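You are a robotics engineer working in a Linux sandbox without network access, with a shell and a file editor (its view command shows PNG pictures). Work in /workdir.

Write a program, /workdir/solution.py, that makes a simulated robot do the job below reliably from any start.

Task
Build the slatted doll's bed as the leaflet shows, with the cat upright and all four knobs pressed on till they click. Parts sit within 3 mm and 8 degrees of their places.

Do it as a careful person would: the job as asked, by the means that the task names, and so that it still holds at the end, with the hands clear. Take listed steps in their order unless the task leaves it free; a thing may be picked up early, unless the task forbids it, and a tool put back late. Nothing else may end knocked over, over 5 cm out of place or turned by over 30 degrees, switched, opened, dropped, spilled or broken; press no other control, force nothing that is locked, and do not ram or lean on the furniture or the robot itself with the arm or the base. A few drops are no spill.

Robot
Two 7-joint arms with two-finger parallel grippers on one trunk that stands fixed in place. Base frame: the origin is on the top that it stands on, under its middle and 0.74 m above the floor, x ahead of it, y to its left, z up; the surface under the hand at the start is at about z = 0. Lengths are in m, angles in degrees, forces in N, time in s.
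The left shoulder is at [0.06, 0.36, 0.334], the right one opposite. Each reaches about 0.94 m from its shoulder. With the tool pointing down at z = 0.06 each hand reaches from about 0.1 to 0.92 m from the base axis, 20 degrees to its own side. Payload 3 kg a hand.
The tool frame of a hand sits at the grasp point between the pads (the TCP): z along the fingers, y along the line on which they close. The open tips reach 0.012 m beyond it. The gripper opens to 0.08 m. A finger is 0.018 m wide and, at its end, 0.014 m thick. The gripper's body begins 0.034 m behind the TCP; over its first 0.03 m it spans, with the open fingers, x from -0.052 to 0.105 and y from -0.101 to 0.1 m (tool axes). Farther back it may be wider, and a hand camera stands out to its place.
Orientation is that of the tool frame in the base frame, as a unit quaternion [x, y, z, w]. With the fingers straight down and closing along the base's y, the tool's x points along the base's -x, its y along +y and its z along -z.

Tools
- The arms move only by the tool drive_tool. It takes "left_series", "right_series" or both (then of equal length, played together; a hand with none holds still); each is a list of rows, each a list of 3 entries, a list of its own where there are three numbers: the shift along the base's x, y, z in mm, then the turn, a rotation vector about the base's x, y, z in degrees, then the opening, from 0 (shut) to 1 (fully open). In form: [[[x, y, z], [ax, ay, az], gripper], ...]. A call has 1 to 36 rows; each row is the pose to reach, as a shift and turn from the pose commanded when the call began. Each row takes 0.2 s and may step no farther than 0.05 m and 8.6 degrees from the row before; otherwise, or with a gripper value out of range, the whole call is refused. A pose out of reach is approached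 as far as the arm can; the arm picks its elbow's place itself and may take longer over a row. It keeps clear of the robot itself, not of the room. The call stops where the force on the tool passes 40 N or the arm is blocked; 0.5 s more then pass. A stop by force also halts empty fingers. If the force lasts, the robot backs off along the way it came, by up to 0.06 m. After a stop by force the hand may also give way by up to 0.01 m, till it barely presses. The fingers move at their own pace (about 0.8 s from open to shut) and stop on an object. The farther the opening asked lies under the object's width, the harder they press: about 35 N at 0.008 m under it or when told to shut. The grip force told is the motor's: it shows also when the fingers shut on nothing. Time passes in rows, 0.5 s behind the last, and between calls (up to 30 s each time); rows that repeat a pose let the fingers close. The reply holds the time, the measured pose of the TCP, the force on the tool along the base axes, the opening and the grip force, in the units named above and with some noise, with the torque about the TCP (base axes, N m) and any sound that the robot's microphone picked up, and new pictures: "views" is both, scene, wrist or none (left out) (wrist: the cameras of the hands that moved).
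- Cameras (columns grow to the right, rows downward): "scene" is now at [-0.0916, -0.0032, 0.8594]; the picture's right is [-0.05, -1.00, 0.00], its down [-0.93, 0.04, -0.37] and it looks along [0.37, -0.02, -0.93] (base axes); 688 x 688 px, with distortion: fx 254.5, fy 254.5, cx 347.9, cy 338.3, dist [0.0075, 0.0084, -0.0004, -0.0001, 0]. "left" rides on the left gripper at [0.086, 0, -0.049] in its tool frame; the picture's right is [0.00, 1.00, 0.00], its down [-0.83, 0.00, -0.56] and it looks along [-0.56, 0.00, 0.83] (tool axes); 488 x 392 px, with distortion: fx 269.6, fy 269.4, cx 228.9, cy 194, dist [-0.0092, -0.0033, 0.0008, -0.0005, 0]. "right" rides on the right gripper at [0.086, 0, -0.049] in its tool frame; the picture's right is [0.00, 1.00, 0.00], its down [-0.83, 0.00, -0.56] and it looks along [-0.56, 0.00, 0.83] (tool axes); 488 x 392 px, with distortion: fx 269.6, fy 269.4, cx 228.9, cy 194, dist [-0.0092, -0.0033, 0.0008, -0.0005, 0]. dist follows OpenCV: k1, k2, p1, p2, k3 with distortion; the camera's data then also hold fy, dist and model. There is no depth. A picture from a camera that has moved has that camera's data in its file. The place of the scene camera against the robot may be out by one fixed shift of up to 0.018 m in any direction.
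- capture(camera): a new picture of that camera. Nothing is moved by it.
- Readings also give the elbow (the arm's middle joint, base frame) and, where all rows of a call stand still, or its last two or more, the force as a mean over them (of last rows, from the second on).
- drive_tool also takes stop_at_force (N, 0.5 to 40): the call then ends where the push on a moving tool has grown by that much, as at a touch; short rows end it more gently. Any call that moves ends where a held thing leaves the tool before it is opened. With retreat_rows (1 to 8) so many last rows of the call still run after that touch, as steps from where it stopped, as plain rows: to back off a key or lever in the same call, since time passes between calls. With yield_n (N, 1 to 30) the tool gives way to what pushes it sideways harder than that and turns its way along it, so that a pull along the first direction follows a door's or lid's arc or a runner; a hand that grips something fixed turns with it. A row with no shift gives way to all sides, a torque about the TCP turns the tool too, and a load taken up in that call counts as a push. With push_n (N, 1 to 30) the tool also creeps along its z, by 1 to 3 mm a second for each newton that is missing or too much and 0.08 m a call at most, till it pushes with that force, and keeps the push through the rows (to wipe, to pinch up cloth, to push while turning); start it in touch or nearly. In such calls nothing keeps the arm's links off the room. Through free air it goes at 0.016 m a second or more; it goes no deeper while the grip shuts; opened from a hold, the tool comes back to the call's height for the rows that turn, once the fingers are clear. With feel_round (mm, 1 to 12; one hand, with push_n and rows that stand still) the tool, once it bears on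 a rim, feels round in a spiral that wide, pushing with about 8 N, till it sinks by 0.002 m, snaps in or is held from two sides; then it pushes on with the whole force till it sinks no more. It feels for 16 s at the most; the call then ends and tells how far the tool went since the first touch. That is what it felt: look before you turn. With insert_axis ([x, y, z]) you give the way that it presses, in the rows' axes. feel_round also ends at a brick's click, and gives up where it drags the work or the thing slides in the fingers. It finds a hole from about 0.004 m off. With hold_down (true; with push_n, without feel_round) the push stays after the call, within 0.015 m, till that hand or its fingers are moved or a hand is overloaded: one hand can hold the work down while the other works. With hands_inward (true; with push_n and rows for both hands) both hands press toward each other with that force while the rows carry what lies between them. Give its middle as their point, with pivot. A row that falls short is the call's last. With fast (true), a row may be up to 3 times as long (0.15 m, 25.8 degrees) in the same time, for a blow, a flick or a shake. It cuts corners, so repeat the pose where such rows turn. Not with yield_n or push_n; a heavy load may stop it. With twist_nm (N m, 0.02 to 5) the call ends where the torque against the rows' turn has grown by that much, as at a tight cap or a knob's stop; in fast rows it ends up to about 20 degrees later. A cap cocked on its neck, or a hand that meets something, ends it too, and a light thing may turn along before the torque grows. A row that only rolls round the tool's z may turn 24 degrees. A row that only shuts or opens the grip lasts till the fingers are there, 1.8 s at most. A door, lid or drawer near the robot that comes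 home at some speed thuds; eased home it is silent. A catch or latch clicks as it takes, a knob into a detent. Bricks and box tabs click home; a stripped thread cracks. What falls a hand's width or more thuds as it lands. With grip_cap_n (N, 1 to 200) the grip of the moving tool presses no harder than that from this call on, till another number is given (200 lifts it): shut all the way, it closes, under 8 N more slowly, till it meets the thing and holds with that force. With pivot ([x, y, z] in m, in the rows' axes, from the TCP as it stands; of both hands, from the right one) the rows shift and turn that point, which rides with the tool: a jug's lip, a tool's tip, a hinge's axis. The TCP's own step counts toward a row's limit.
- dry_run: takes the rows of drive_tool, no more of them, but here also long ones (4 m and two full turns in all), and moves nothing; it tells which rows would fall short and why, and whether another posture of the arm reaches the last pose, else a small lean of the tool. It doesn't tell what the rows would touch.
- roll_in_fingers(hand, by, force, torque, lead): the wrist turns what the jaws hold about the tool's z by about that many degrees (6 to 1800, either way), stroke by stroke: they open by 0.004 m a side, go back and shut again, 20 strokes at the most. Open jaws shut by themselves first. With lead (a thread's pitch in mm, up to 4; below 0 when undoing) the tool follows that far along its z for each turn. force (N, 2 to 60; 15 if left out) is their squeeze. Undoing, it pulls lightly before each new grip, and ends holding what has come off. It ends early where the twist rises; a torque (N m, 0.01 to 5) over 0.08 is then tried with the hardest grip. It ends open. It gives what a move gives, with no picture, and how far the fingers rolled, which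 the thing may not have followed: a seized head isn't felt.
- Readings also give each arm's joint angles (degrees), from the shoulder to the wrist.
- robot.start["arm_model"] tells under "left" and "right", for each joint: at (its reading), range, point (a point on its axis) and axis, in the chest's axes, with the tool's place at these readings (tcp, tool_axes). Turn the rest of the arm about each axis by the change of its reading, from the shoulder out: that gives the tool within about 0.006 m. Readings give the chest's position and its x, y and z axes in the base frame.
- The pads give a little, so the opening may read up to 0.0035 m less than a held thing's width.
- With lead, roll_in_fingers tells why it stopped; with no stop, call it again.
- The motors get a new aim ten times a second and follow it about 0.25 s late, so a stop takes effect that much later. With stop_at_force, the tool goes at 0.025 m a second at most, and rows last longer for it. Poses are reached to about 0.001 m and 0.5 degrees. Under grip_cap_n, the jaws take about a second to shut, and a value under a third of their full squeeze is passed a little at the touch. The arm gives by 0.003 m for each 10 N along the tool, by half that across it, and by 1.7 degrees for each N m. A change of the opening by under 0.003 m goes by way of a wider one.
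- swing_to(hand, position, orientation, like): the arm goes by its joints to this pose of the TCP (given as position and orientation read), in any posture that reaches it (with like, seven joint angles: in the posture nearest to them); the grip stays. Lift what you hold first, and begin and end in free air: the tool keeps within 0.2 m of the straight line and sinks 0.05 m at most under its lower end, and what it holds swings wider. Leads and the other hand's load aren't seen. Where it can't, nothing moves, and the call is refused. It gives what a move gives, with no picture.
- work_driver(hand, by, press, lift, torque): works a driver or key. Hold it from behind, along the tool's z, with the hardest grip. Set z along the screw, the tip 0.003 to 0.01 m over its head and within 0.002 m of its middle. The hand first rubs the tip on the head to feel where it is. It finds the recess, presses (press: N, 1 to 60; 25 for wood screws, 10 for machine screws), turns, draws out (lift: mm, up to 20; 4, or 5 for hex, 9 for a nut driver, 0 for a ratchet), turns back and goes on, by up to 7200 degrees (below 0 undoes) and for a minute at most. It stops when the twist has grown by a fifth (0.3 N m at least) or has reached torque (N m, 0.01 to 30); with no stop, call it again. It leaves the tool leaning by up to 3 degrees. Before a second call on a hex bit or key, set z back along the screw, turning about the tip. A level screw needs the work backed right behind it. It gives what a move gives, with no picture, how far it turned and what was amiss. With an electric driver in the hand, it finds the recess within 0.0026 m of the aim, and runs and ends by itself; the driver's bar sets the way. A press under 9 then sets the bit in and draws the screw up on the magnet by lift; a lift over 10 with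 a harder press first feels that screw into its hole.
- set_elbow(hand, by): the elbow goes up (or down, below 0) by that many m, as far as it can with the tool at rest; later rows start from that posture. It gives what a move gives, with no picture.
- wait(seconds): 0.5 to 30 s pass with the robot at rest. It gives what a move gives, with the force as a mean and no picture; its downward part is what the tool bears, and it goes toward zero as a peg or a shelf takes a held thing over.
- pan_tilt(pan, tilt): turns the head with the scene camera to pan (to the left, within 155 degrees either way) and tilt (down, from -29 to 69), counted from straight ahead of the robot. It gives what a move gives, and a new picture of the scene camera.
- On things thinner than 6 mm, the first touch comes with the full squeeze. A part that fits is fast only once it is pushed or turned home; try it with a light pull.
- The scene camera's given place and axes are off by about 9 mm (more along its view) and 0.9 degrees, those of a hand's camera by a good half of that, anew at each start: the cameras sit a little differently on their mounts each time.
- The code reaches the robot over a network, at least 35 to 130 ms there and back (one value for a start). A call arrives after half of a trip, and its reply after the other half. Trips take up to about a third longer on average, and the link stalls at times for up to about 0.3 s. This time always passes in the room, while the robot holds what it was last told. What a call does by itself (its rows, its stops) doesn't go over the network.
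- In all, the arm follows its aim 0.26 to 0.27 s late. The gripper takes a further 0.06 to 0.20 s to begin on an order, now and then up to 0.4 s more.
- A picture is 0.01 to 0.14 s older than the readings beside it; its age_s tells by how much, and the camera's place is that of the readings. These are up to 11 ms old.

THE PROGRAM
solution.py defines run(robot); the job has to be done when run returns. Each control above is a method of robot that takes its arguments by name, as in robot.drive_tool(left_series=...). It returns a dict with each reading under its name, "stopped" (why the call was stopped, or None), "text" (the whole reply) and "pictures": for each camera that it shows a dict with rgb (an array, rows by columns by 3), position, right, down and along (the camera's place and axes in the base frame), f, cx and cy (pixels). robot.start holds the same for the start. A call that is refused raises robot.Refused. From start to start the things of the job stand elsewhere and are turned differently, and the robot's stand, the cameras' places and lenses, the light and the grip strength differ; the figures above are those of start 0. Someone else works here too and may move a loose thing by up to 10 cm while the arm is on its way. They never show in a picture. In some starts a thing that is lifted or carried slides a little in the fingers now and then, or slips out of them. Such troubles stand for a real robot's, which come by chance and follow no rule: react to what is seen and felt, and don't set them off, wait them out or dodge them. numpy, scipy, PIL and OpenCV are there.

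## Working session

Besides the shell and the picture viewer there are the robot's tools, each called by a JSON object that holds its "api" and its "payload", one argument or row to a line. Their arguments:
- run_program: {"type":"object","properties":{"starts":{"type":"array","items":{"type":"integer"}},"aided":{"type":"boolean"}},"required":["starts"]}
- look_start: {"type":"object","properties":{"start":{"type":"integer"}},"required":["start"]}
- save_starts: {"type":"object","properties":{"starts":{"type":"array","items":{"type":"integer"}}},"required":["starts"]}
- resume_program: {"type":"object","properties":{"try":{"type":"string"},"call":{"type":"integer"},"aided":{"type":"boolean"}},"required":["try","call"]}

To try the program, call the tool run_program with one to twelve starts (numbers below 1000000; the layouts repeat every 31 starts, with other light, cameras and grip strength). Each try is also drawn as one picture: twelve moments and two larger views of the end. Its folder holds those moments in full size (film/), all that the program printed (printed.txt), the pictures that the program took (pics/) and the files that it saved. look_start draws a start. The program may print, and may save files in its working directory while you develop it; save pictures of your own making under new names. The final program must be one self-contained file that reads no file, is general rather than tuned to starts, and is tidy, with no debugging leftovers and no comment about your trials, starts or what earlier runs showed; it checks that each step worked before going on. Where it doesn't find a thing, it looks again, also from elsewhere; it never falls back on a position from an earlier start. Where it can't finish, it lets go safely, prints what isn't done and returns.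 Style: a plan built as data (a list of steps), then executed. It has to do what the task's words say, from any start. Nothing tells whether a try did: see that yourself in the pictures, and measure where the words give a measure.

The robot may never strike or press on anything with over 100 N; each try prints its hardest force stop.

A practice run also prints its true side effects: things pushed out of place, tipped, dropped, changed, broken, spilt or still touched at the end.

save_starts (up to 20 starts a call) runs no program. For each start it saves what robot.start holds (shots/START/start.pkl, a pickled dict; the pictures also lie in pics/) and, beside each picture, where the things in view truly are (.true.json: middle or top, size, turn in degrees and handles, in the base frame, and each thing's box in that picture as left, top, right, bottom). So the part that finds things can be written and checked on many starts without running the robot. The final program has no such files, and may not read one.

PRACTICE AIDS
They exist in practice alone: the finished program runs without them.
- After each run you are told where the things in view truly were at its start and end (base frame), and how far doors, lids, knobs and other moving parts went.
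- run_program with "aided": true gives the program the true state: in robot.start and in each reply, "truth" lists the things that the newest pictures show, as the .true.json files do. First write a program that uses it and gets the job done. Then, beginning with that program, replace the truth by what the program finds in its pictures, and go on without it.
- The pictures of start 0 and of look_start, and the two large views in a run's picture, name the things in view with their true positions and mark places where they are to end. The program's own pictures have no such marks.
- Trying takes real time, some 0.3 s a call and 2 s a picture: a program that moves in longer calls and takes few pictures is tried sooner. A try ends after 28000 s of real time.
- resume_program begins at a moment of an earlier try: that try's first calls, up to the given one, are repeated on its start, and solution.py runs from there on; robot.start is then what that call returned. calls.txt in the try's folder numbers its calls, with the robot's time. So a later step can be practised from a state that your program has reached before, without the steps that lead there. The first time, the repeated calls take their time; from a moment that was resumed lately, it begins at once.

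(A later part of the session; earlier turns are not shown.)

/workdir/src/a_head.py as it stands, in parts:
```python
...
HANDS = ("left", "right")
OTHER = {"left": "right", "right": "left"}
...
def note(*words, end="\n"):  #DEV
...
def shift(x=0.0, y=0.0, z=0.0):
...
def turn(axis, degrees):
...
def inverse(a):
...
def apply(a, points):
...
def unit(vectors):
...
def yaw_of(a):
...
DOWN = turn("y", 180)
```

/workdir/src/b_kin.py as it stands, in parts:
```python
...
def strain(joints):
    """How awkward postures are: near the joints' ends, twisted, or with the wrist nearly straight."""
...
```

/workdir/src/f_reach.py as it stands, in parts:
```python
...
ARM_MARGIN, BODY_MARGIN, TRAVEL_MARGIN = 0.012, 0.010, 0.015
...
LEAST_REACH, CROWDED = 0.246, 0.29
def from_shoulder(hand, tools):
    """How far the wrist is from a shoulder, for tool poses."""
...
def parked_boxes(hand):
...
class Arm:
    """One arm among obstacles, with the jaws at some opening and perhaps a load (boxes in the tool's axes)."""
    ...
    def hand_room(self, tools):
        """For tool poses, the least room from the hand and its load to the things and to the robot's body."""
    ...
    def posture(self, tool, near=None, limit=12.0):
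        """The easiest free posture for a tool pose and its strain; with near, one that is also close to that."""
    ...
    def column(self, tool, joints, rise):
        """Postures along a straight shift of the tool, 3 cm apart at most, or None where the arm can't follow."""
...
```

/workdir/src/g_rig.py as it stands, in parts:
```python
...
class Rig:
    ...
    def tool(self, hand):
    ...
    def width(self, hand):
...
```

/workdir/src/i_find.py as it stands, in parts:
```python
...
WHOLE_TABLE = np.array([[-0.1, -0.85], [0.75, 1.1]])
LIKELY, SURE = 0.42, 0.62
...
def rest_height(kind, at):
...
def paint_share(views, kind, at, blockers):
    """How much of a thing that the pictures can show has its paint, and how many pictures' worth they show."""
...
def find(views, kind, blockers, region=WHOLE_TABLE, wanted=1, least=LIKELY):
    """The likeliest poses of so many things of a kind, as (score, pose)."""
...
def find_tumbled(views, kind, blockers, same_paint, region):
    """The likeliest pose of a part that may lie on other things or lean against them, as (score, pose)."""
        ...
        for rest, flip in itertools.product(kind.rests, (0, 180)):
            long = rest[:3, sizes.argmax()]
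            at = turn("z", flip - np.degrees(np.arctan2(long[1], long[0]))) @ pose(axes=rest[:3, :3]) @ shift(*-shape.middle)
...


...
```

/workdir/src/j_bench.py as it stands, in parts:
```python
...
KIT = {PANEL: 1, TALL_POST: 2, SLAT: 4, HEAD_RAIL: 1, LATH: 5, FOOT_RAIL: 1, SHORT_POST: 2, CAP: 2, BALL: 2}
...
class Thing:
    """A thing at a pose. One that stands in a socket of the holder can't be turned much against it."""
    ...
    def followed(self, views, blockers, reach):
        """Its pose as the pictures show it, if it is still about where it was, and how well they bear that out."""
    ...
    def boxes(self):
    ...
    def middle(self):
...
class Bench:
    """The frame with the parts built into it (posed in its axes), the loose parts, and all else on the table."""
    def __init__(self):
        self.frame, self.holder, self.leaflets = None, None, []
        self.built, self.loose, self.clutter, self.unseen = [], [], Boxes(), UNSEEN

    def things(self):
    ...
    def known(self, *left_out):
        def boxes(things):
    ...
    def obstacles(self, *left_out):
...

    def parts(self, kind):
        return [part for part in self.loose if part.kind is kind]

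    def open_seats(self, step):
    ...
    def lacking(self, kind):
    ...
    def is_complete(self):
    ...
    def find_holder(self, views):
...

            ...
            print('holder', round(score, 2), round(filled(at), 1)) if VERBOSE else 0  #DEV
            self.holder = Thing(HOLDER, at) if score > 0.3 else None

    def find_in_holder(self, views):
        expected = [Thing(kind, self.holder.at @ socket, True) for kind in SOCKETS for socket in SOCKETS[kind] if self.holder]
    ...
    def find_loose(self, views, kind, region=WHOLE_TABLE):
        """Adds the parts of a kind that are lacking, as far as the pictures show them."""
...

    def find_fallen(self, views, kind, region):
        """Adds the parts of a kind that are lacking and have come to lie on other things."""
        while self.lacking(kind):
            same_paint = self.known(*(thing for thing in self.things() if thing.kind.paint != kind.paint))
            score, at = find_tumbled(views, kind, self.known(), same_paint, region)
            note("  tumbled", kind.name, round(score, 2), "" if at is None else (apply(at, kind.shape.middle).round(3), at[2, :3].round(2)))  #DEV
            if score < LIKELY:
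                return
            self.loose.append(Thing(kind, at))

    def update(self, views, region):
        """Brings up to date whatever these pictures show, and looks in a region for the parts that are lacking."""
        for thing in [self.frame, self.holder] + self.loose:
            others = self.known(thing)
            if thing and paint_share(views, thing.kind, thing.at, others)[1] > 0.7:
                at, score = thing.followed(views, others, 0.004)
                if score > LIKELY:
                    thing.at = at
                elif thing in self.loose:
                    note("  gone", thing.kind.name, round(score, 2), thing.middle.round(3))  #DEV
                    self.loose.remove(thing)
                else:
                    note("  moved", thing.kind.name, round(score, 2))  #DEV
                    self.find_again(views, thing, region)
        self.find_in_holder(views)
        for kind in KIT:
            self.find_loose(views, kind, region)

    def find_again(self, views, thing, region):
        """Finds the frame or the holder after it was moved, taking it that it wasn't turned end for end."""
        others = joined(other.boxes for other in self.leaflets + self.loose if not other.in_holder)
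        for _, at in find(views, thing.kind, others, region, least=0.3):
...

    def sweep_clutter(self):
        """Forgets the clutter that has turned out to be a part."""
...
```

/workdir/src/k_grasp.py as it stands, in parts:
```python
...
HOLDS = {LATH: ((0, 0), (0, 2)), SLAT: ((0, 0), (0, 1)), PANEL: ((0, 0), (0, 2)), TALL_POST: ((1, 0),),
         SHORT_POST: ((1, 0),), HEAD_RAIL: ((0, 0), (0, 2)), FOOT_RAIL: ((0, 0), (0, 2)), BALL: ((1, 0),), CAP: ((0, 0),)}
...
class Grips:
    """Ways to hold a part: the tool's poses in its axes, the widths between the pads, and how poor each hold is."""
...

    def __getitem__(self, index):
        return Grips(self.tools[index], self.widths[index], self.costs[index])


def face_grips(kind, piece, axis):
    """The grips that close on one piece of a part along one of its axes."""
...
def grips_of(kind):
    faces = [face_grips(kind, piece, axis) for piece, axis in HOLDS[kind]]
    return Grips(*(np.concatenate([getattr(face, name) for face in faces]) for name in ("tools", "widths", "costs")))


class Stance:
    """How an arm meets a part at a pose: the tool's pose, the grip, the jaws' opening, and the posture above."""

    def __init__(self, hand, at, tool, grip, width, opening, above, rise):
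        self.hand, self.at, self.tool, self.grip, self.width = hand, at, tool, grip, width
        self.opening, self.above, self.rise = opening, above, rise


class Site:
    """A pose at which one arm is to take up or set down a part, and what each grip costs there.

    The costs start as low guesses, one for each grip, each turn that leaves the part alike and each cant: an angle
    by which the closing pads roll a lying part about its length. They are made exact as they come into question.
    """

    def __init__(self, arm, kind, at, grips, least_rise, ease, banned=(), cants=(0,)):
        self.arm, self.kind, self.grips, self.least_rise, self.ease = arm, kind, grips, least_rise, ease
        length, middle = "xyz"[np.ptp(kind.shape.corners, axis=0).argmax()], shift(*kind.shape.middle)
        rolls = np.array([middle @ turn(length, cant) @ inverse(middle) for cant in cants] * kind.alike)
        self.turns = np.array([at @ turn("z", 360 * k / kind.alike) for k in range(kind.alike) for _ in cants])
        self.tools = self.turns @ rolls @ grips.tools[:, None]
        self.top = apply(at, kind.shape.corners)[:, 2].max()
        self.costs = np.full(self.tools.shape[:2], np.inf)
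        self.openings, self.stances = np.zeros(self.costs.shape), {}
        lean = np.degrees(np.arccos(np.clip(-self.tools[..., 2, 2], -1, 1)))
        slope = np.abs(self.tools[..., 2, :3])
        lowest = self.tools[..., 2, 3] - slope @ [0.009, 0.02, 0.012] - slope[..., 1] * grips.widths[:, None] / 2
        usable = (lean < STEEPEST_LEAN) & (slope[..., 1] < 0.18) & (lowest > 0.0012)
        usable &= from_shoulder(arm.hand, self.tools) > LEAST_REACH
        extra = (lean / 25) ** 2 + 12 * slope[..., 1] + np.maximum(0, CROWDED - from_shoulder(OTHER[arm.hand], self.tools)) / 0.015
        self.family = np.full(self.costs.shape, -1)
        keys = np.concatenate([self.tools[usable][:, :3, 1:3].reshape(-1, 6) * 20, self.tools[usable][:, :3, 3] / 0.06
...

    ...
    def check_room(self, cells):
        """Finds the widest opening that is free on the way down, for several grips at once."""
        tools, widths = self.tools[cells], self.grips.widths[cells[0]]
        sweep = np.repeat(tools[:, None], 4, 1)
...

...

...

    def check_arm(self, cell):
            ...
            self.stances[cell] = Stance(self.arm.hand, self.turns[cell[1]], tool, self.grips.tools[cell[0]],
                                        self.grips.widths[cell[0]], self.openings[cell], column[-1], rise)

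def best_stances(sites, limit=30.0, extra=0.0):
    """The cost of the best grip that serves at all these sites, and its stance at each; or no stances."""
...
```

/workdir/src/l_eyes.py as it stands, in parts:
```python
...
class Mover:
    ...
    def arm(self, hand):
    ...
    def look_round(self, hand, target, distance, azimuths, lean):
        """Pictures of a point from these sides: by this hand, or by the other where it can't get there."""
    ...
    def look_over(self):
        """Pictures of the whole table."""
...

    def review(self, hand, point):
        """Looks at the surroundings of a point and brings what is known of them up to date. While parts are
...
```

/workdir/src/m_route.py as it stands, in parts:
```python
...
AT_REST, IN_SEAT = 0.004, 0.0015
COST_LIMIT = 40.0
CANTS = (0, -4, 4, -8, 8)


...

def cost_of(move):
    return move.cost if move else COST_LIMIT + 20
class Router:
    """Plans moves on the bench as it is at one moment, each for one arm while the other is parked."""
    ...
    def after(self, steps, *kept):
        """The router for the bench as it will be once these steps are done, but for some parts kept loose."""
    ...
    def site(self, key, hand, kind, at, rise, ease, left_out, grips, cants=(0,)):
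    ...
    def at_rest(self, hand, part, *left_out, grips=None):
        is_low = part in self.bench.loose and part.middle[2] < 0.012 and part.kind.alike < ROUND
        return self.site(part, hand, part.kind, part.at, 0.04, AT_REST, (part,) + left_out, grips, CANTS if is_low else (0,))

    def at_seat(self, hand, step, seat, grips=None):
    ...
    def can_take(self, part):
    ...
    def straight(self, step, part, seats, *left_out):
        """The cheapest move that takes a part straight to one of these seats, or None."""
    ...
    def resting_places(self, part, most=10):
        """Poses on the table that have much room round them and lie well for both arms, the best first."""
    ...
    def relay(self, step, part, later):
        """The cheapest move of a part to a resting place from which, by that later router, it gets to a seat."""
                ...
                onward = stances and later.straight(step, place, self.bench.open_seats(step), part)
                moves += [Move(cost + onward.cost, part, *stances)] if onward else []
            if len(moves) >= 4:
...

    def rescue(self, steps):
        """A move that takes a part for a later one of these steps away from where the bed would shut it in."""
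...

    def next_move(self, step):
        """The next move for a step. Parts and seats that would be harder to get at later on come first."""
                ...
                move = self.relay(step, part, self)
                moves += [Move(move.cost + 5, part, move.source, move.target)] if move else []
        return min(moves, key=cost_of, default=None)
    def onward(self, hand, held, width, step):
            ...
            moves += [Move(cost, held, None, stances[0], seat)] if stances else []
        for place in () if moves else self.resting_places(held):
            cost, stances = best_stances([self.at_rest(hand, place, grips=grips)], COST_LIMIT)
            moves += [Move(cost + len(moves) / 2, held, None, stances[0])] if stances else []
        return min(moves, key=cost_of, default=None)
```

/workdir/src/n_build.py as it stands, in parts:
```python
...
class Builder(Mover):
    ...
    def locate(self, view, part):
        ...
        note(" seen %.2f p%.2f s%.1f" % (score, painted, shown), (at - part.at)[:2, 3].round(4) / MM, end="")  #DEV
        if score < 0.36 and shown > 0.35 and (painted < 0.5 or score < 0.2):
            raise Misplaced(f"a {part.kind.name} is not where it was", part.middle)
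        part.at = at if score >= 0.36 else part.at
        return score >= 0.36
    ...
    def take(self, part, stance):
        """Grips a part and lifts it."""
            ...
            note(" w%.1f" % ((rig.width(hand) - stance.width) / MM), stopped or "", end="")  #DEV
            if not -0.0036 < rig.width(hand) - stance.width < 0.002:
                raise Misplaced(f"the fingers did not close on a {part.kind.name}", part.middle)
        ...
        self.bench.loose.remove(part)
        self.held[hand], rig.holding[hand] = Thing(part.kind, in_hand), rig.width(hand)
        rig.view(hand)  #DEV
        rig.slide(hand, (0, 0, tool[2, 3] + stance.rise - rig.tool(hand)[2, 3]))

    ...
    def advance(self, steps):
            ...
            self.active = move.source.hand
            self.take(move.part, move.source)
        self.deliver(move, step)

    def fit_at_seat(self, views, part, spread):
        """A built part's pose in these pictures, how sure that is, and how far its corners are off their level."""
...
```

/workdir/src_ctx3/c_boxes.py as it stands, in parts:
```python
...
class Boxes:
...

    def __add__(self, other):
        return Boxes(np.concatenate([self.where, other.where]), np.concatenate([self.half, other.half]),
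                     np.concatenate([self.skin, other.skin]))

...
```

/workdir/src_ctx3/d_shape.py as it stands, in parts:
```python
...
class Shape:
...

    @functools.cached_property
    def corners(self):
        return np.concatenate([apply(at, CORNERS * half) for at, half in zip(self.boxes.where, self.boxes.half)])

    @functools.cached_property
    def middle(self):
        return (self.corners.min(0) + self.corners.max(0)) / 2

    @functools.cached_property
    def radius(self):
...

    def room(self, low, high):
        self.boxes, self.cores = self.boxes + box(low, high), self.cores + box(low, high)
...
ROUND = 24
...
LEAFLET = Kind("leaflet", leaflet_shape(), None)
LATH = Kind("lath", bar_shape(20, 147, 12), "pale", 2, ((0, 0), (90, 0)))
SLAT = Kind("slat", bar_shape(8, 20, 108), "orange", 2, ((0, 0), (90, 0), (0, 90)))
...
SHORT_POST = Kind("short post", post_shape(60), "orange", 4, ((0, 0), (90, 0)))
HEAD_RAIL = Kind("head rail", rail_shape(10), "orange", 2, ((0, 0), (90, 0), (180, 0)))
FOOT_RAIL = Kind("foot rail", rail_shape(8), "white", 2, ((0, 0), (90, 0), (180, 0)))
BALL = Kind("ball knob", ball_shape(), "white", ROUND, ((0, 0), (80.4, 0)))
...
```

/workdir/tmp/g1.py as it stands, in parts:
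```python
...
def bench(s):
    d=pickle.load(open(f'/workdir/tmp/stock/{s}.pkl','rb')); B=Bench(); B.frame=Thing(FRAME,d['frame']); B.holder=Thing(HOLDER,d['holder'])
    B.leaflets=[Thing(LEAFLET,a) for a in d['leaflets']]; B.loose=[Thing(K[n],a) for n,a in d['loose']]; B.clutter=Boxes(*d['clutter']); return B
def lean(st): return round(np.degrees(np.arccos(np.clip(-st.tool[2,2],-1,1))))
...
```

View /workdir/tmp/a.png

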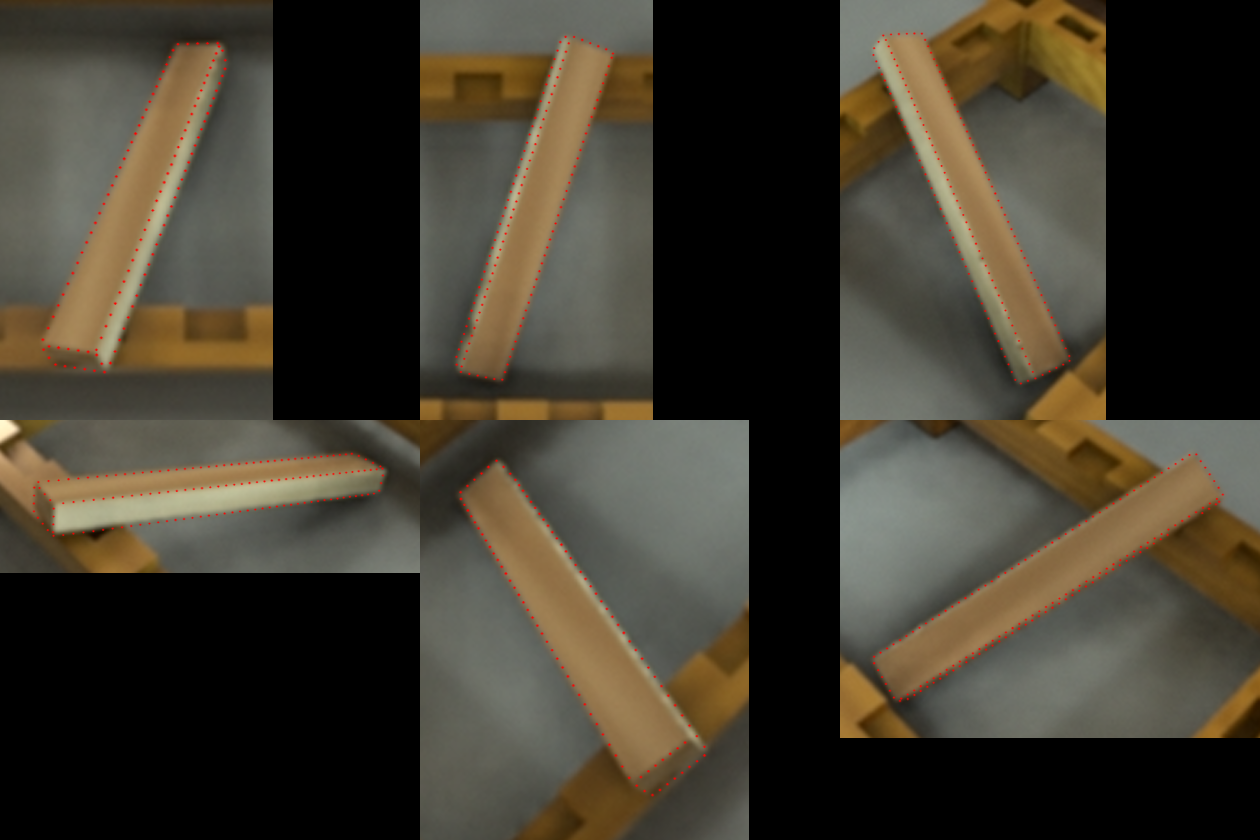

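```bash
cd /workdir && python - <<'E'
def sub(f,a,b,n=1):
    s=open(f).read(); assert s.count(a)>=1,(f,a[:60]); open(f,'w').write(s.replace(a,b,n))
f='src/j_bench.py'; s=open(f).read()
a=s.index('    def find_fallen'); b=s.index('    def find_again')
s=s[:a]+'''    def find_fallen(self, views, kind, region):
        """The same from pictures taken all round a region, in which parts may also lie on other things."""
        while self.lacking(kind):
            found = find(views, kind, self.known(), region, least=0.0)
            if not found or found[0][0] < 0.7:
                same_paint = self.known(*(thing for thing in self.things() if thing.kind.paint != kind.paint))
                found.append(find_tumbled(views, kind, self.known(), same_paint, region))
            score, at = max(found, key=lambda item: item[0])
            note("  fallen", kind.name, np.round([s for s, _ in found], 2), "" if at is None else (apply(at, kind.shape.middle).round(3), at[2, :3].round(2)))  #DEV
            if score < LIKELY:
                return
            self.loose.append(Thing(kind, at))

    def update(self, views, region):
        """Brings up to date whatever these pictures show. Parts that are no longer there count as lacking."""
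        for thing in filter(None, [self.frame, self.holder] + self.loose):
            others = self.known(thing)
            painted, shown = paint_share(views, thing.kind, thing.at, others)
            if shown > 0.9:
                at, score = thing.followed(views, others, 0.004)
                if score > LIKELY:
                    thing.at = at
                elif thing.kind not in KIT:
                    note("  moved", thing.kind.name, round(score, 2))  #DEV
                    self.find_again(views, thing, region)
                elif painted < 0.5 and thing in self.loose:
                    note("  gone", thing.kind.name, round(score, 2), thing.middle.round(3))  #DEV
                    self.loose.remove(thing)
        self.find_in_holder(views)

'''+s[b:]
open(f,'w').write(s)
f='src/l_eyes.py'; s=open(f).read()
a=s.index('    def review(self')
s=s[:a]+'''    def inspect(self, hand, point, distance):
        """Looks at the surroundings of a point from all sides, and brings what is known of them up to date."""
        bench, target = self.bench, np.array([point[0], point[1], 0.025])
        views = (self.look_round(hand, target, distance, (180, 0), 15.0)
                 + self.look_round(hand, target, 0.85 * distance, (-45, 45, 135, -135), 35.0))
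        region = target[:2] + np.array([[-0.75], [0.75]]) * distance
        bench.update(views, region)
        for kind in KIT if views else ():
            bench.find_fallen(views, kind, region)
        bench.sweep_clutter()

    def review(self, hand, point):
        """Inspects a place. While parts are lacking it looks again: over the whole table, then at the frame and the
        holder, then closely at what it took for clutter."""
        bench = self.bench
        self.inspect(hand, point, 0.32)
        if not bench.is_complete():
            note("  whole table")  #DEV
            views = self.look_over()
            bench.update(views, WHOLE_TABLE)
            for kind in KIT:
                bench.find_loose(views, kind)
            bench.sweep_clutter()
        patches = sorted(bench.clutter.where[:, :3, 3], key=lambda patch: np.linalg.norm(patch - point))[:3]
        for spot in [thing.middle for thing in (bench.frame, bench.holder) if thing] + patches:
            if not bench.is_complete():
                self.inspect(hand, spot, 0.26)
'''
open(f,'w').write(s)
sub('src/n_build.py','''(painted < 0.5 or score < 0.2):
''','''(painted < 0.5 or score < 0.2):
            self.bench.loose.remove(part)
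''')
sub('src/n_build.py','''            if not -0.0036 < rig.width(hand) - stance.width < 0.002:''','''            if not -0.0036 < rig.width(hand) - stance.width < stance.excess + 0.002:''')
sub('src/n_build.py','''        self.held[hand], rig.holding[hand] = Thing(part.kind, in_hand), rig.width(hand)
''','''        self.held[hand], rig.holding[hand] = Thing(part.kind, in_hand), rig.width(hand)
        self.held[hand].is_askew = rig.width(hand) > stance.width + 0.0005
''')
sub('src/n_build.py','''            self.take(move.part, move.source)
        self.deliver(move, step)
''','''            self.take(move.part, move.source)
        if move.seat is None or not self.held[self.active].is_askew:
            self.deliver(move, step)
''')
f='src/k_grasp.py'
sub(f,'''    """How an arm meets a part at a pose: the tool's pose, the grip, the jaws' opening, and the posture above."""

    def __init__(self, hand, at, tool, grip, width, opening, above, rise):
        self.hand, self.at, self.tool, self.grip, self.width = hand, at, tool, grip, width
        self.opening, self.above, self.rise = opening, above, rise
''','''    """How an arm meets a part at a pose: the tool's pose, the grip, the part's width and how much wider it is
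    for being canted, the jaws' opening, and the posture above."""

    def __init__(self, hand, at, tool, grip, width, excess, opening, above, rise):
        self.hand, self.at, self.tool, self.grip, self.width = hand, at, tool, grip, width
        self.excess, self.opening, self.above, self.rise = excess, opening, above, rise
''')
sub(f,'''        self.top = apply(at''','''        cants = np.radians(np.abs(np.tile(cants, kind.alike)))
        self.excess = grips.widths[:, None] * (0.8 * np.sin(cants) + np.cos(cants) - 1)
        self.top = apply(at''')
sub(f,"(slope[..., 1] < 0.18)","(slope[..., 1] < 0.6)")
sub(f,'''        extra = (lean / 25) ** 2 + 12 * slope[..., 1] + np.maximum(0, CROWDED - from_shoulder(OTHER[arm.hand], self.tools)) / 0.015
''','''        extra = ((lean / 25) ** 2 + 12 * slope[..., 1] + (cants / 0.17) ** 2
                 + np.maximum(0, CROWDED - from_shoulder(OTHER[arm.hand], self.tools)) / 0.015)
''')
sub(f,"self.tools[cells], self.grips.widths[cells[0]]","self.tools[cells], self.grips.widths[cells[0]] + self.excess[cells]")
sub(f,'''self.grips.widths[cell[0]], self.openings[cell], column[-1], rise)''','''self.grips.widths[cell[0]], self.excess[cell], self.openings[cell], column[-1], rise)''')
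f='src/m_route.py'
sub(f,'''CANTS = (0, -4, 4, -8, 8)
''','''SLIGHT_CANTS, WIDE_CANTS = (0, -4, 4, -8, 8), (0, -8, 8, -16, 16, -28, 28)
''')
sub(f,'''        is_low = part in self.bench.loose and part.middle[2] < 0.012 and part.kind.alike < ROUND
        return self.site(part, hand, part.kind, part.at, 0.04, AT_REST, (part,) + left_out, grips, CANTS if is_low else (0,))
''','''        cants = (0,)
        if part in self.bench.loose and part.kind.alike < ROUND and not part.in_holder:
            is_level = np.abs(part.at[2, :3]).max() > 0.998
            cants = WIDE_CANTS if not is_level else SLIGHT_CANTS if part.middle[2] < 0.012 else cants
        return self.site(part, hand, part.kind, part.at, 0.04, AT_REST, (part,) + left_out, grips, cants)
''')
sub('tmp/g1.py',"B=Bench();","B=Bench(); B.unseen=Boxes();")
E
cat > tmp/g5.py <<'E'
# why can't a part be taken: g5.py layout kindname x y nsteps
from g1 import *
s=int(sys.argv[1]); kind=K[sys.argv[2]]; xy=np.array(list(map(float,sys.argv[3:5]))); n=int(sys.argv[5])
R0=router(s); p=min(R0.bench.parts(kind),key=lambda p:np.linalg.norm(p.middle[:2]-xy))
R=R0.after(PLAN[:n],p); print(p.middle*1e3,yaw_of(p.at),p.at[2,:3])
for h in HANDS:
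    S=R.at_rest(h,p); t=time.time(); c0=S.costs.copy()
    c,st=best_stances([S],80)
    print(h,'usable',np.isfinite(c0).sum(),'roomchecked',(S.openings>0).sum(),'cost',c,round(time.time()-t,1))
    if st:
        st=st[0]; print('  lean',lean(st),'z',st.tool[:3,2]*10,'y',st.tool[:3,1]*10,'grip',st.grip[:3,3]*1e3,'open',round((st.opening-st.width)*500,1),'q',st.above.round(),'strain',strain(st.above).round(1))
E
cd tmp; python g5.py 11 lath .47 -.03 0; python g5.py 12 lath .39 .46 0; python g5.py 8 "short post" .14 .48 4;  python g5.py 18 "short post" .16 .48 4; python g5.py 2 "short post" .2 .33 4; for s in 9 11 19 4 8 18 2; do python g5.py $s panel 0 0 5; done
```

```text
[470.1 -29.7   6. ] 12.534928264916159 [0. 0. 1.]
left usable 992 roomchecked 0 cost inf 0.1
right usable 992 roomchecked 0 cost inf 0.1
[391.  462.5   6. ] -0.9093449782707277 [0. 0. 1.]
left usable 992 roomchecked 35 cost inf 0.2
right usable 72 roomchecked 1 cost inf 0.0
[141.2 483.1  42.8] 58.378108923869284 [0. 0. 1.]
left usable 1800 roomchecked 3 cost inf 0.3
right usable 720 roomchecked 0 cost inf 0.1
[169.1 484.4  11. ] 177.93637386177625 [-1.  0.  0.]
left usable 2039 roomchecked 48 cost 9.919795531302402 0.1
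  lean 45 z [-7.1 -0.2 -7.1] y [ 0.4 10.  -0.7] grip [ 0.  -8.  46.3] open 8.6 q [-58.   5.  24. 170. -31.  51.  -7.] strain 4.9
right usable 0 roomchecked 0 cost inf 0.0
[208.5 334.4  11. ] 20.914918093426735 [-1.  0.  0.]
left usable 1440 roomchecked 0 cost inf 0.2
right usable 4219 roomchecked 0 cost inf 0.6
[201.3 324.3  40. ] -3.4136730968143016 [0. 0. 1.]
left usable 260 roomchecked 0 cost inf 0.1
right usable 779 roomchecked 0 cost inf 0.1
[210.7 352.1  40. ] 6.823815962036728 [0. 0. 1.]
left usable 270 roomchecked 0 cost inf 0.0
right usable 725 roomchecked 0 cost inf 0.1
[224.2 337.3  40. ] -5.0910776156481905 [0. 0. 1.]
left usable 302 roomchecked 0 cost inf 0.1
right usable 753 roomchecked 0 cost inf 0.1
[186.7 289.2  40. ] -7.389985608281906 [0. 0. 1.]
left usable 276 roomchecked 28 cost 10.5909247209119 0.0
  lean 60 z [ 1.1  8.6 -5. ] y [ 9.9 -1.3  0. ] grip [  0.  -35.   47.1] open 8.0 q [ 91.   4. -22. 165. -25.  69.  -7.] strain 1.6
right usable 759 roomchecked 12 cost 7.877059581337889 0.0
  lean 30 z [ 0.6  5.  -8.7] y [-9.9  1.3  0. ] grip [ 0.  49.7 37. ] open 8.0 q [ 72.  29.   5. 131.  -5. -10.  -1.] strain 0.0
[235.5 432.3  40. ] 3.5926580302018705 [0. 0. 1.]
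left usable 394 roomchecked 30 cost 7.928951935283558 0.0
  lean 60 z [ 0.5 -8.6 -5. ] y [-10.   -0.6   0. ] grip [  0.  -19.   64.1] open 8.0 q [-45.   4. -11. 163.  35.  71.   8.] strain 0.4
right usable 467 roomchecked 0 cost inf 0.1
[255.7 391.3  40. ] -13.697779201178085 [0. 0. 1.]
left usable 431 roomchecked 37 cost 7.700820649070036 0.0
  lean 60 z [-2.1 -8.4 -5. ] y [-9.7  2.4  0. ] grip [  0.  -19.   64.1] open 8.0 q [-29.   6. -11. 160.  33.  72.   8.] strain 0.2
right usable 546 roomchecked 43 cost inf 0.1
[251.2 238.4  40. ] -4.587837576074953 [0. 0. 1.]
left usable 580 roomchecked 18 cost 8.534053308488884 0.1
  lean 30 z [ 0.4  5.  -8.7] y [10.  -0.8  0. ] grip [ 0.  -1.7 54. ] open 8.0 q [-62.  63.  93. 167. -76.  94.   8.] strain 7.1
right usable 901 roomchecked 35 cost 1.657262812713274 0.0
  lean 30 z [ 0.4  5.  -8.7] y [-10.    0.8   0. ] grip [ 0.   1.7 54. ] open 8.0 q [ 54.  31.  20. 128.  17.  -7. -34.] strain 0.2
```

```bash
cd /workdir/tmp && cat > g6.py <<'E'
from g1 import *
for s in (9,11,19,4,8,18):
    R0=router(s); R=R0.after(PLAN[:5]); B=R.bench; p=B.parts(PANEL)[0]; out=[]
    def test(B2):
        R2=Router(B2,R.banned); p=B2.parts(PANEL)[0]
        m=R2.straight(PLAN[5],p,PLAN[5].seats)
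        if m: return 'S%.0f'%m.cost
        c,st=min((best_stances([R2.at_rest(h,p)],40) for h in HANDS),key=lambda x:x[0])
        return '%s%.0f/%d'%(st[0].hand[0],c,lean(st[0])) if st else '-'
    for d in (0.05,0.1,0.15):
        row=[]
        for a in range(0,360,45):
            B2=copy.copy(B); B2.frame=Thing(FRAME,shift(d*np.cos(np.radians(a)),d*np.sin(np.radians(a)))@B.frame.at)
            free=gaps(B2.frame.boxes,B.obstacles(B.frame,*B.built)+MAST+PEDESTALS).min()>0.005
            row.append(('' if free else '*')+test(B2))
        print(s,'frame',d,row)
    for d in (0.042,0.08):
      row=[]
      for a in range(0,360,45):
        T=shift(d*np.cos(np.radians(a)),d*np.sin(np.radians(a)))
        B2=copy.copy(B); B2.holder=Thing(HOLDER,T@B.holder.at); B2.loose=[Thing(q.kind,T@q.at) if q is p else q for q in B.loose]
        free=gaps(B2.holder.boxes,B.obstacles(B.holder,p)+MAST+PEDESTALS).min()>0.005
        row.append(('' if free else '*')+test(B2))
      print(s,'holder',d,row,flush=True)
E
timeout 570 python g6.py
```

```text
9 frame 0.05 ['*-', '*-', '*-', '*-', '-', '-', '-', '-']
9 frame 0.1 ['*l13/60', '*l16/60', '*l13/60', '*-', '*-', '-', '-', '*l13/60']
9 frame 0.15 ['*l13/60', '*l13/60', '*l13/60', '*-', '-', '-', 'l13/60', '*l13/60']
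9 holder 0.042 ['*S10', '*-', '-', '-', '-', '*-', '*S9', '*S8']
9 holder 0.08 ['*S4', '*S15', 'S25', '*-', '*-', '*-', '*r5/15', '*S4']
11 frame 0.05 ['-', '-', '-', '-', '-', 'r28/60', '-', '*-']
11 frame 0.1 ['*-', '-', '*-', '-', '*r28/60', 'r28/60', 'r28/60', '-']
11 frame 0.15 ['*l13/60', '*-', '*-', '*-', '*r28/60', 'r28/60', 'r28/60', '*r28/60']
11 holder 0.042 ['*S7', 'S21', '-', '-', '-', '-', 'S8', 'S7']
11 holder 0.08 ['*S4', '*S7', 'S25', '*-', '*-', '*-', 'S5', 'S3']
19 frame 0.05 ['*-', '*-', '*-', '*-', '-', '*-', '*-', '-']
19 frame 0.1 ['*l13/60', '*-', '*-', '*-', '-', '-', '-', '*l13/60']
19 frame 0.15 ['*l13/60', '*l13/60', '*-', '*-', '-', '-', '-', '*l13/60']
19 holder 0.042 ['S5', 'S17', 'S26', '-', '-', '*-', '*S12', '*S6']
19 holder 0.08 ['*S3', 'S7', 'S16', 'S29', '*-', '*-', '*r10/0', '*S3']
4 frame 0.05 ['*S12', 'S12', 'S12', 'S13', '*S25', 'S25', 'S13', 'S12']
4 frame 0.1 ['*S12', '*S12', '*-', '*-', '*S17', '*S14', 'S25', '*S12']
4 frame 0.15 ['*S14', '*S12', '*-', '*-', 'S16', 'S17', 'S39', '*S12']
4 holder 0.042 ['S7', 'S27', '-', '*-', '*S14', 'S7', 'S8', 'S6']
4 holder 0.08 ['*S3', 'S27', '-', '*-', '*S27', '*S6', 'S3', '*S2']
8 frame 0.05 ['*S14', '*S14', '*S14', '*S14', 'S14', 'S14', 'S14', 'S14']
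8 frame 0.1 ['*S14', '*S14', '*S14', '*S22', 'S14', 'S14', 'S14', '*S14']
8 frame 0.15 ['*S14', '*S14', '*S25', '*S17', '*S20', 'S14', 'S14', '*S14']
8 holder 0.042 ['S16', 'S11', 'S9', 'S14', 'S24', '*S26', '*S26', '*S14']
8 holder 0.08 ['*S7', '*S6', 'S8', 'S12', '*S25', '*-', '*-', '*S10']
18 frame 0.05 ['S13', 'S13', 'S13', 'S13', 'S13', '*S13', 'S13', 'S13']
18 frame 0.1 ['*S16', '*S15', '*S13', 'S13', 'S13', 'S13', 'S13', 'S13']
18 frame 0.15 ['*S14', '*S14', '*S13', '*S13', 'S13', 'S13', 'S13', '*S13']
18 holder 0.042 ['S6', 'S7', 'S14', 'S14', 'S24', 'S25', 'S17', 'S5']
18 holder 0.08 ['S2', 'S5', 'S8', 'S13', 'S26', '-', 'S7', 'S2']
```

```bash
cd /workdir && python - <<'E'
def sub(f,a,b,n=1):
    s=open(f).read(); assert s.count(a)>=1,(f,a[:60]); open(f,'w').write(s.replace(a,b,n))
f='src/d_shape.py'
sub(f,'"pale", 2, ((0, 0), (90, 0)))','"pale", 2, ((0, 0), (90, 0), (0, 90)))')
sub(f,'((0, 0), (90, 0), (180, 0)))\nFOOT','((0, 0), (90, 0), (180, 0), (0, 90)))\nFOOT')
sub(f,'"white", 2, ((0, 0), (90, 0), (180, 0)))','"white", 2, ((0, 0), (90, 0), (180, 0), (0, 90)))')
sub(f,'''    def room(self, low, high):''','''    @functools.cached_property
    def long_axis(self):
        return int(np.ptp(self.corners, axis=0).argmax())

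    def rolled(self, degrees):
        """The turn of the shape about its own length."""
        return shift(*self.middle) @ turn("xyz"[self.long_axis], degrees) @ shift(*-self.middle)

    def room(self, low, high):''')
f='src/k_grasp.py'
sub(f,'''    def __getitem__(self, index):
        return Grips(self.tools[index], self.widths[index], self.costs[index])
''','''    def __add__(self, other):
        return Grips(*(np.concatenate([getattr(self, name), getattr(other, name)]) for name in ("tools", "widths", "costs")))
''')
sub(f,'''    faces = [face_grips(kind, piece, axis) for piece, axis in HOLDS[kind]]
    return Grips(*(np.concatenate([getattr(face, name) for face in faces]) for name in ("tools", "widths", "costs")))
''','''    faces = [face_grips(kind, piece, axis) for piece, axis in HOLDS[kind]]
    return sum(faces[1:], faces[0])


@functools.cache
def rough_grips_of(kind):
    """The same, and for bars the grips across two edges: good enough to carry a part to a better place."""
    grips, shape = grips_of(kind), kind.shape
    if kind.alike == ROUND or kind is PANEL:
        return grips
    faces = face_grips(kind, *HOLDS[kind][0])
    pads = faces.tools[:, :3, 3] + faces.tools[:, :3, :3] @ PAD_MIDDLE - shape.middle
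    centred = np.linalg.norm(np.delete(pads, shape.long_axis, 1), axis=1) < 0.004
    for cant in (-45, -28, 28, 45):
        tools = shape.rolled(cant) @ faces.tools[centred]
        grips += Grips(tools, np.ptp(shape.corners @ tools[:, :3, 1].T, axis=0) - 0.001, faces.costs[centred] + 4)
    return grips


def press_grips(part):
    """Poses, in a lying part's axes, at which the shut fingertips bear on its top."""
    body = part.boxes[part.boxes.half.prod(1).argmax()]
    top = np.append(body.where[0, :2, 3], apply(part.at, part.kind.shape.corners)[:, 2].max())
    tools, costs = [], []
    for yaw, lean, roll in itertools.product(range(0, 360, 15), (0, 15, -15, 30, -30, 45), (0, 12, -12, 24, -24)):
        axes = turn("z", yaw) @ turn("y", lean) @ turn("x", roll) @ DOWN
        tips = apply(axes, CORNERS * [0.009, 0.0145, 0] + [0, 0, 0.012])
        tools.append(inverse(part.at) @ shift(*top - tips[tips[:, 2] < tips[:, 2].min() + 1e-4].mean(0)) @ axes)
        costs.append(2.0 * (lean != 0) + 2.0 * (roll != 0))
    return Grips(tools, np.zeros(len(tools)), costs)
''')
sub(f,'''        length, middle = "xyz"[np.ptp(kind.shape.corners, axis=0).argmax()], shift(*kind.shape.middle)
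        rolls = np.array([middle @ turn(length, cant) @ inverse(middle) for cant in cants] * kind.alike)
''','''        rolls = np.array([kind.shape.rolled(cant) for cant in cants] * kind.alike)
''')
f='src/i_find.py'
sub(f,"long = rest[:3, sizes.argmax()]","long = rest[:3, shape.long_axis]")
f='src/m_route.py'
s=open(f).read()
a=s.index('SLIGHT_CANTS'); b=s.index('def cost_of')
s=s[:a]+'''CANTS = (0, -4, 4, -8, 8)
DRAGS = {FRAME: (0.03, 0.06, 0.1, 0.15), HOLDER: (0.02, 0.03, 0.041)}
PART_DRAGS = (0.012, 0.025, 0.05, 0.08, 0.12, 0.17)
HOLDER_LEEWAY = 0.042


class Move:
    """A part's way in one hand: from a stance at it to a stance at a seat, or at a resting place on the table.
    Without a target it is only taken up, and where it goes is planned afterwards."""

    def __init__(self, cost, part, source, target=None, seat=None, place=None):
        self.cost, self.part, self.source, self.target, self.seat, self.place = cost, part, source, target, seat, place


class Drag:
    """A thing's slide over the table: by a grip on a part that is stuck in it, or with the fingertips on its top."""

    def __init__(self, cost, thing, offset, handle, stance):
        self.cost, self.thing, self.offset, self.handle, self.stance = cost, thing, offset, handle, stance


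'''+s[b:]
s=s.replace('''        cants = (0,)
        if part in self.bench.loose and part.kind.alike < ROUND and not part.in_holder:
            is_level = np.abs(part.at[2, :3]).max() > 0.998
            cants = WIDE_CANTS if not is_level else SLIGHT_CANTS if part.middle[2] < 0.012 else cants
        return self.site(part, hand, part.kind, part.at, 0.04, AT_REST, (part,) + left_out, grips, cants)
''','''        can_roll = (part in self.bench.loose and grips is None and part.kind.alike < ROUND and part.kind is not PANEL
                    and abs(part.at[2, part.kind.shape.long_axis]) < 0.9)
        return self.site(part, hand, part.kind, part.at, 0.04, AT_REST, (part,) + left_out, grips, CANTS if can_roll else (0,))
''')
s=s.replace("Move(cost + onward.cost, part, *stances)]","Move(cost + onward.cost, part, *stances, place=place)]")
s=s.replace("[Move(move.cost + 5, part, move.source, move.target)]","[Move(move.cost + 5, part, move.source, move.target, place=move.place)]")
a=s.index('    def rescue'); b=s.index('    def next_move')
s=s[:a]+'''    def pluck(self, part):
        """The cheapest move that gets a part up from where it is at all, or None."""
        found = [best_stances([self.at_rest(hand, part, grips=rough_grips_of(part.kind))], COST_LIMIT) for hand in HANDS]
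        return min((Move(cost, part, *stances) for cost, stances in found if stances), key=cost_of, default=None)

    def prospect(self, step, part):
        """What it would cost to get a part into one of a step's seats, straight or by way of the table."""
        seats = self.bench.open_seats(step)
        taking, seating = (min(best_stances([site], COST_LIMIT)[0] for site in sites) for sites in (
            [self.at_rest(hand, part) for hand in HANDS], [self.at_seat(hand, step, seat) for hand in HANDS for seat in seats]))
        if taking + seating > COST_LIMIT:
            return np.inf
        return min(cost_of(self.straight(step, part, seats)), taking + seating + (25 if part.kind is PANEL else 10))

    def handles(self, thing):
        """What a thing can be dragged by, as (cost, part, stance), the cheapest first."""
        bench, found = self.bench, []
        for hand in HANDS:
            if thing is bench.frame:
                sites = [(part, self.site(part, hand, LATH, thing.at @ part.at, 0.04, IN_SEAT, [part], None))
                         for part in bench.built if part.kind is LATH]
            elif thing is bench.holder:
                sites = [(part, self.at_rest(hand, part)) for part in bench.loose if part.in_holder and part.kind is not PANEL]
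            else:
                sites = [(thing, self.at_rest(hand, thing, grips=press_grips(thing)))] if thing.middle[2] < 0.012 else []
            for part, site in sites:
                cost, stances = best_stances([site], COST_LIMIT / 2)
                found += [(cost + 3 * (part.kind is SLAT), part, stances[0])] if stances else []
        return sorted(found, key=lambda item: item[0])

    def drags(self, thing):
        """The drags of a thing, the shortest first, on which it and the arm keep clear of all else."""
        bench, handles = self.bench, self.handles(thing)
        riders = bench.riders(thing)
        others, load = bench.obstacles(*riders), bench.known(*(other for other in bench.things() if other not in riders))
        around = others + MAST + PEDESTALS
        least = min(gaps(load, around).min() - 0.001, 0.004)
        for distance, angle in itertools.product(DRAGS.get(thing.kind, PART_DRAGS) if handles else (), range(0, 360, 20)):
            offset = apply(turn("z", angle), (distance, 0, 0))
            way = np.array([shift(*offset * share) for share in np.linspace(0, 1, int(distance / 0.01) + 2)])
            is_too_far = thing.kind is HOLDER and np.linalg.norm(thing.middle + offset - bench.holder_home) > HOLDER_LEEWAY
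            if is_too_far or gaps(load.moved(way), around).min() < least:
                continue
            options = []
            for cost, handle, stance in handles:
                arm = Arm(stance.hand, others, parked_boxes(OTHER[stance.hand]), stance.opening)
                things, body = arm.hand_room(way @ stance.tool)
                joints = arm.posture(stance.tool, stance.above, 40.0)[0]
                if (things.min() > min(things[0] - 0.001, 0.004) and body.min() > min(body[0] - 0.001, BODY_MARGIN)
                        and joints is not None and arm.column(stance.tool, joints, offset)):
                    lever = stance.tool[:3, 3] - thing.middle
                    cost += abs(np.cross(lever, unit(offset))[2]) / 0.01 + 2 * abs(stance.tool[:3, 0] @ unit(offset))
                    options.append(Drag(cost, thing, offset, handle, stance))
            if options:
                yield min(options, key=cost_of)

    def best_drag(self, steps, part, things):
        """The drag of one of these things that best opens a part's way into a seat of the last of the steps."""
        now, best = self.after(steps[:-1], part).prospect(steps[-1], part), None
        for drag in itertools.chain(*(self.drags(thing) for thing in things if thing)):
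            bench = self.bench.slid(drag.thing, drag.offset)
            there = bench.loose[self.bench.loose.index(part)]
            then = Router(bench, self.banned).after(steps[:-1], there).prospect(steps[-1], there)
            drag.cost = then + drag.cost / 4 + 30 * np.linalg.norm(drag.offset)
            best = drag if then < now - 5 and drag.cost < cost_of(best) else best
            if cost_of(best) < 12:
                break
        return best

    def rescue(self, steps):
        """A move or a drag for the sake of a part for a later one of these steps, which would be shut in by then."""
        bench = self.bench
        for number, step in list(enumerate(steps))[1:]:
            for part in (part for part in bench.parts(step.kind) if not part.is_free):
                later, move = self.after(steps[:number]), None
                if part.kind is PANEL and part.in_holder:
                    if later.prospect(step, part) > COST_LIMIT / 2:
                        move = self.best_drag(steps[:number + 1], part, [bench.holder])
                elif gaps(part.boxes, bench.frame.boxes, 0.2).min() < 0.13 and not later.can_take(part):
                    move = self.relay(step, part, later)
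                    if not move:
                        continue
                if move:
                    return move
                part.is_free = True
        return None

    def way_out(self, step):
        """For a step that has no next move: a drag, or else a part taken up anyhow to be put in a better place."""
        bench, parts = self.bench, self.bench.parts(step.kind)
        if not any(best_stances([self.at_seat(hand, step, seat)], COST_LIMIT / 2)[1]
                   for hand in HANDS for seat in bench.open_seats(step)):
            return self.best_drag([step], min(parts, key=lambda part: cost_of(self.pluck(part))), [bench.frame])
        move = min(map(self.pluck, parts), key=cost_of)
        for part in parts if cost_of(move) > COST_LIMIT / 2 else ():
            things = [bench.holder] if part.in_holder else [part, bench.holder]
            move = min(move, self.best_drag([step], part, things + [bench.frame]), key=cost_of)
        return move

'''+s[b:]
a=s.index('        for place in () if moves')
s=s[:a]+'''        for place in () if moves else self.resting_places(held):
            rolls = [place.at @ held.kind.shape.rolled(cant) for cant in (0, -28, 28, -45, 45)]
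            at = min(rolls, key=lambda at: round(abs((at @ grips.tools[0])[2, 1]), 1))
            release = Thing(held.kind, shift(z=-rest_height(held.kind, at)) @ at)
            cost, stances = best_stances([self.at_rest(hand, release, grips=grips)], COST_LIMIT)
            moves += [Move(cost + len(moves) / 2, held, None, stances[0], place=place)] if stances else []
        return min(moves, key=cost_of, default=None)
'''
open(f,'w').write(s)
f='src/j_bench.py'
sub(f,'''    def parts(self, kind):''','''    def riders(self, thing):
        """A thing and the parts that go along when it is slid."""
        stuck = self.built if thing is self.frame else [part for part in self.loose if part.in_holder and thing is self.holder]
        return [thing] + stuck

    def slid(self, thing, offset):
        """The bench as it would be with a thing slid over the table."""
        def then(other):
            return Thing(other.kind, shift(*offset) @ other.at, other.in_holder) if other in self.riders(thing) else other

        bench = copy.copy(self)
        bench.frame, bench.holder, bench.loose = then(self.frame), then(self.holder), [then(part) for part in self.loose]
        return bench

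    def parts(self, kind):''')
sub(f,"self.frame, self.holder, self.leaflets = None, None, []","self.frame, self.holder, self.holder_home, self.leaflets = None, None, None, []")
sub(f,"            self.holder = Thing(HOLDER, at) if score > 0.3 else None\n","            self.holder = Thing(HOLDER, at) if score > 0.3 else None\n            self.holder_home = apply(at, HOLDER.shape.middle)\n")
sub('tmp/g1.py',"B.clutter=Boxes(*d['clutter']); return B","B.clutter=Boxes(*d['clutter']); B.holder_home=B.holder.middle\n    for p in B.loose: p.in_holder=p.kind in SOCKETS\n    return B")
E
cat > tmp/g3.py <<'E'
from g1 import *
def flip(st): return '!' if abs(st.above[4])>105 else ''
for s in map(int,sys.argv[1:]):
    B=bench(s); ban={h:[] for h in HANDS}; t=time.time(); line=''
    for k,step in enumerate(PLAN):
        line+=' |'; n=0
        while B.open_seats(step):
            R=Router(B,ban); m=R.rescue(PLAN[k:]); tag='S:' if m else ''
            m=m or R.next_move(step) or R.way_out(step); n+=1
            if isinstance(m,Drag) and n<=12:
                line+=' %sDRAG[%s %s by %s %s lean%d c%.0f]'%(tag,m.thing.kind.name,(m.offset[:2]*1e3).round(),m.handle.kind.name,m.stance.hand[0],lean(m.stance),m.cost); B=B.slid(m.thing,m.offset); continue
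            if m and m.target is None:
                B.loose.remove(m.part); st=m.source; held=Thing(m.part.kind,inverse(st.grip)); tag='PLUCK(w%.0f)'%(st.width*1e3)
                m2=Router(B,ban).onward(st.hand,held,st.width,None); B.loose.append(m.part)
                m=m2 and Move(m.cost+m2.cost,m.part,st,m2.target,place=m2.place)
            if m is None or n>12:
                ps=B.parts(step.kind); seats=B.open_seats(step)
                line+=' X(%s pick%d seat%d)'%(ps and ps[0].middle[:2].round(2).tolist(),any(R.can_take(p) for p in ps),any(best_stances([R.at_seat(h,step,x)])[1] is not None for h in HANDS for x in seats))
                if ps: B.loose.remove(ps[0])
                B.built.append(Thing(step.kind,seats[0])); continue
            B.loose.remove(m.part)
            if m.seat is None: B.loose.append(m.place); tag=(tag or 'R:')+m.part.kind.name[:4]+':'
            else: B.built.append(Thing(step.kind,m.seat))
            l=(lean(m.source),lean(m.target))
            line+=' %s%s%.0f'%(tag,m.source.hand[0],m.cost)+('/%d,%d'%l if max(l)>31 else '')+('c' if abs(m.source.tool[2,1])>.04 else '')+flip(m.source)+flip(m.target)
    print(s,line,'t',round(time.time()-t),flush=True)
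E
cd tmp; export OMP_NUM_THREADS=1; (timeout 570 python g3.py 9 11 7 8 > o1.txt 2>&1 &) ; timeout 570 python g3.py 19 12 2 18 > o2.txt 2>&1; sleep 5; cat o1.txt o2.txt
```

```text
9  | S:DRAG[holder [ 15. -26.] by slat r lean30 c13] l3c l9 r1 l2 l7 | r1 r1 | r1 r2 r4 r4 | r0 | r1 l2 | r10 | l8 | l0 r1 | l0 l1 t 43
11  | S:DRAG[holder [ 15. -26.] by slat r lean30 c12] r3 l0 l1 l3 DRAG[lath [-47.  17.] by lath l lean0 c10] r8c | r1 r3 | r1 r1 r4 l11 | r1 | r1 l1 | r9 | l0 | l0 l3 | l0 r0 t 89
7  | l3c r4 l3 l5 l14 | l2 r4 | r3 r5 l4 DRAG[frame [30.  0.] by lath r lean0 c4] r2 | r1 | r1 r3 | r4 | r0 | l0 r1 | r0 r2 t 51
19  | S:DRAG[holder [30.  0.] by tall post r lean0 c12] r2c l2 l1 l8 l3 | r0 r1 | r1 r1 r1 l6 | r0 | l0 l0 | r11 | l0 | r0 r1 | r0 l2 t 36
12  | l13 l9 l16 R:lath:l28 l8 DRAG[frame [ -26. -148.] by lath l lean15 c38] R:lath:l24 r10 | l3 l11/45,45 | l9/45,45 l7 l9 l7 | l9 | l3 l14/45,45 | l8/45,45 | r4 | l2 l8/45,45 | l4 l13/45,45 t 58
2  | l3c l9c l1 l4 r13c | r0 r0 | r0 r0 r1 r1 | r1 | r3 DRAG[short post [25. 43.] by short post r lean30 c18] l18/30,60c | r2 | r2 | l0 r0 | l1 l2 t 76
18  | l3 l3c l1 l4 l10 | r1 l2 | r1 r1 l4 l8/45,45 | r0 | r4 X([0.17, 0.48] pick1 seat1) | l13/45,45 | r1 | r0 l1 | r0 l1 t 28
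```

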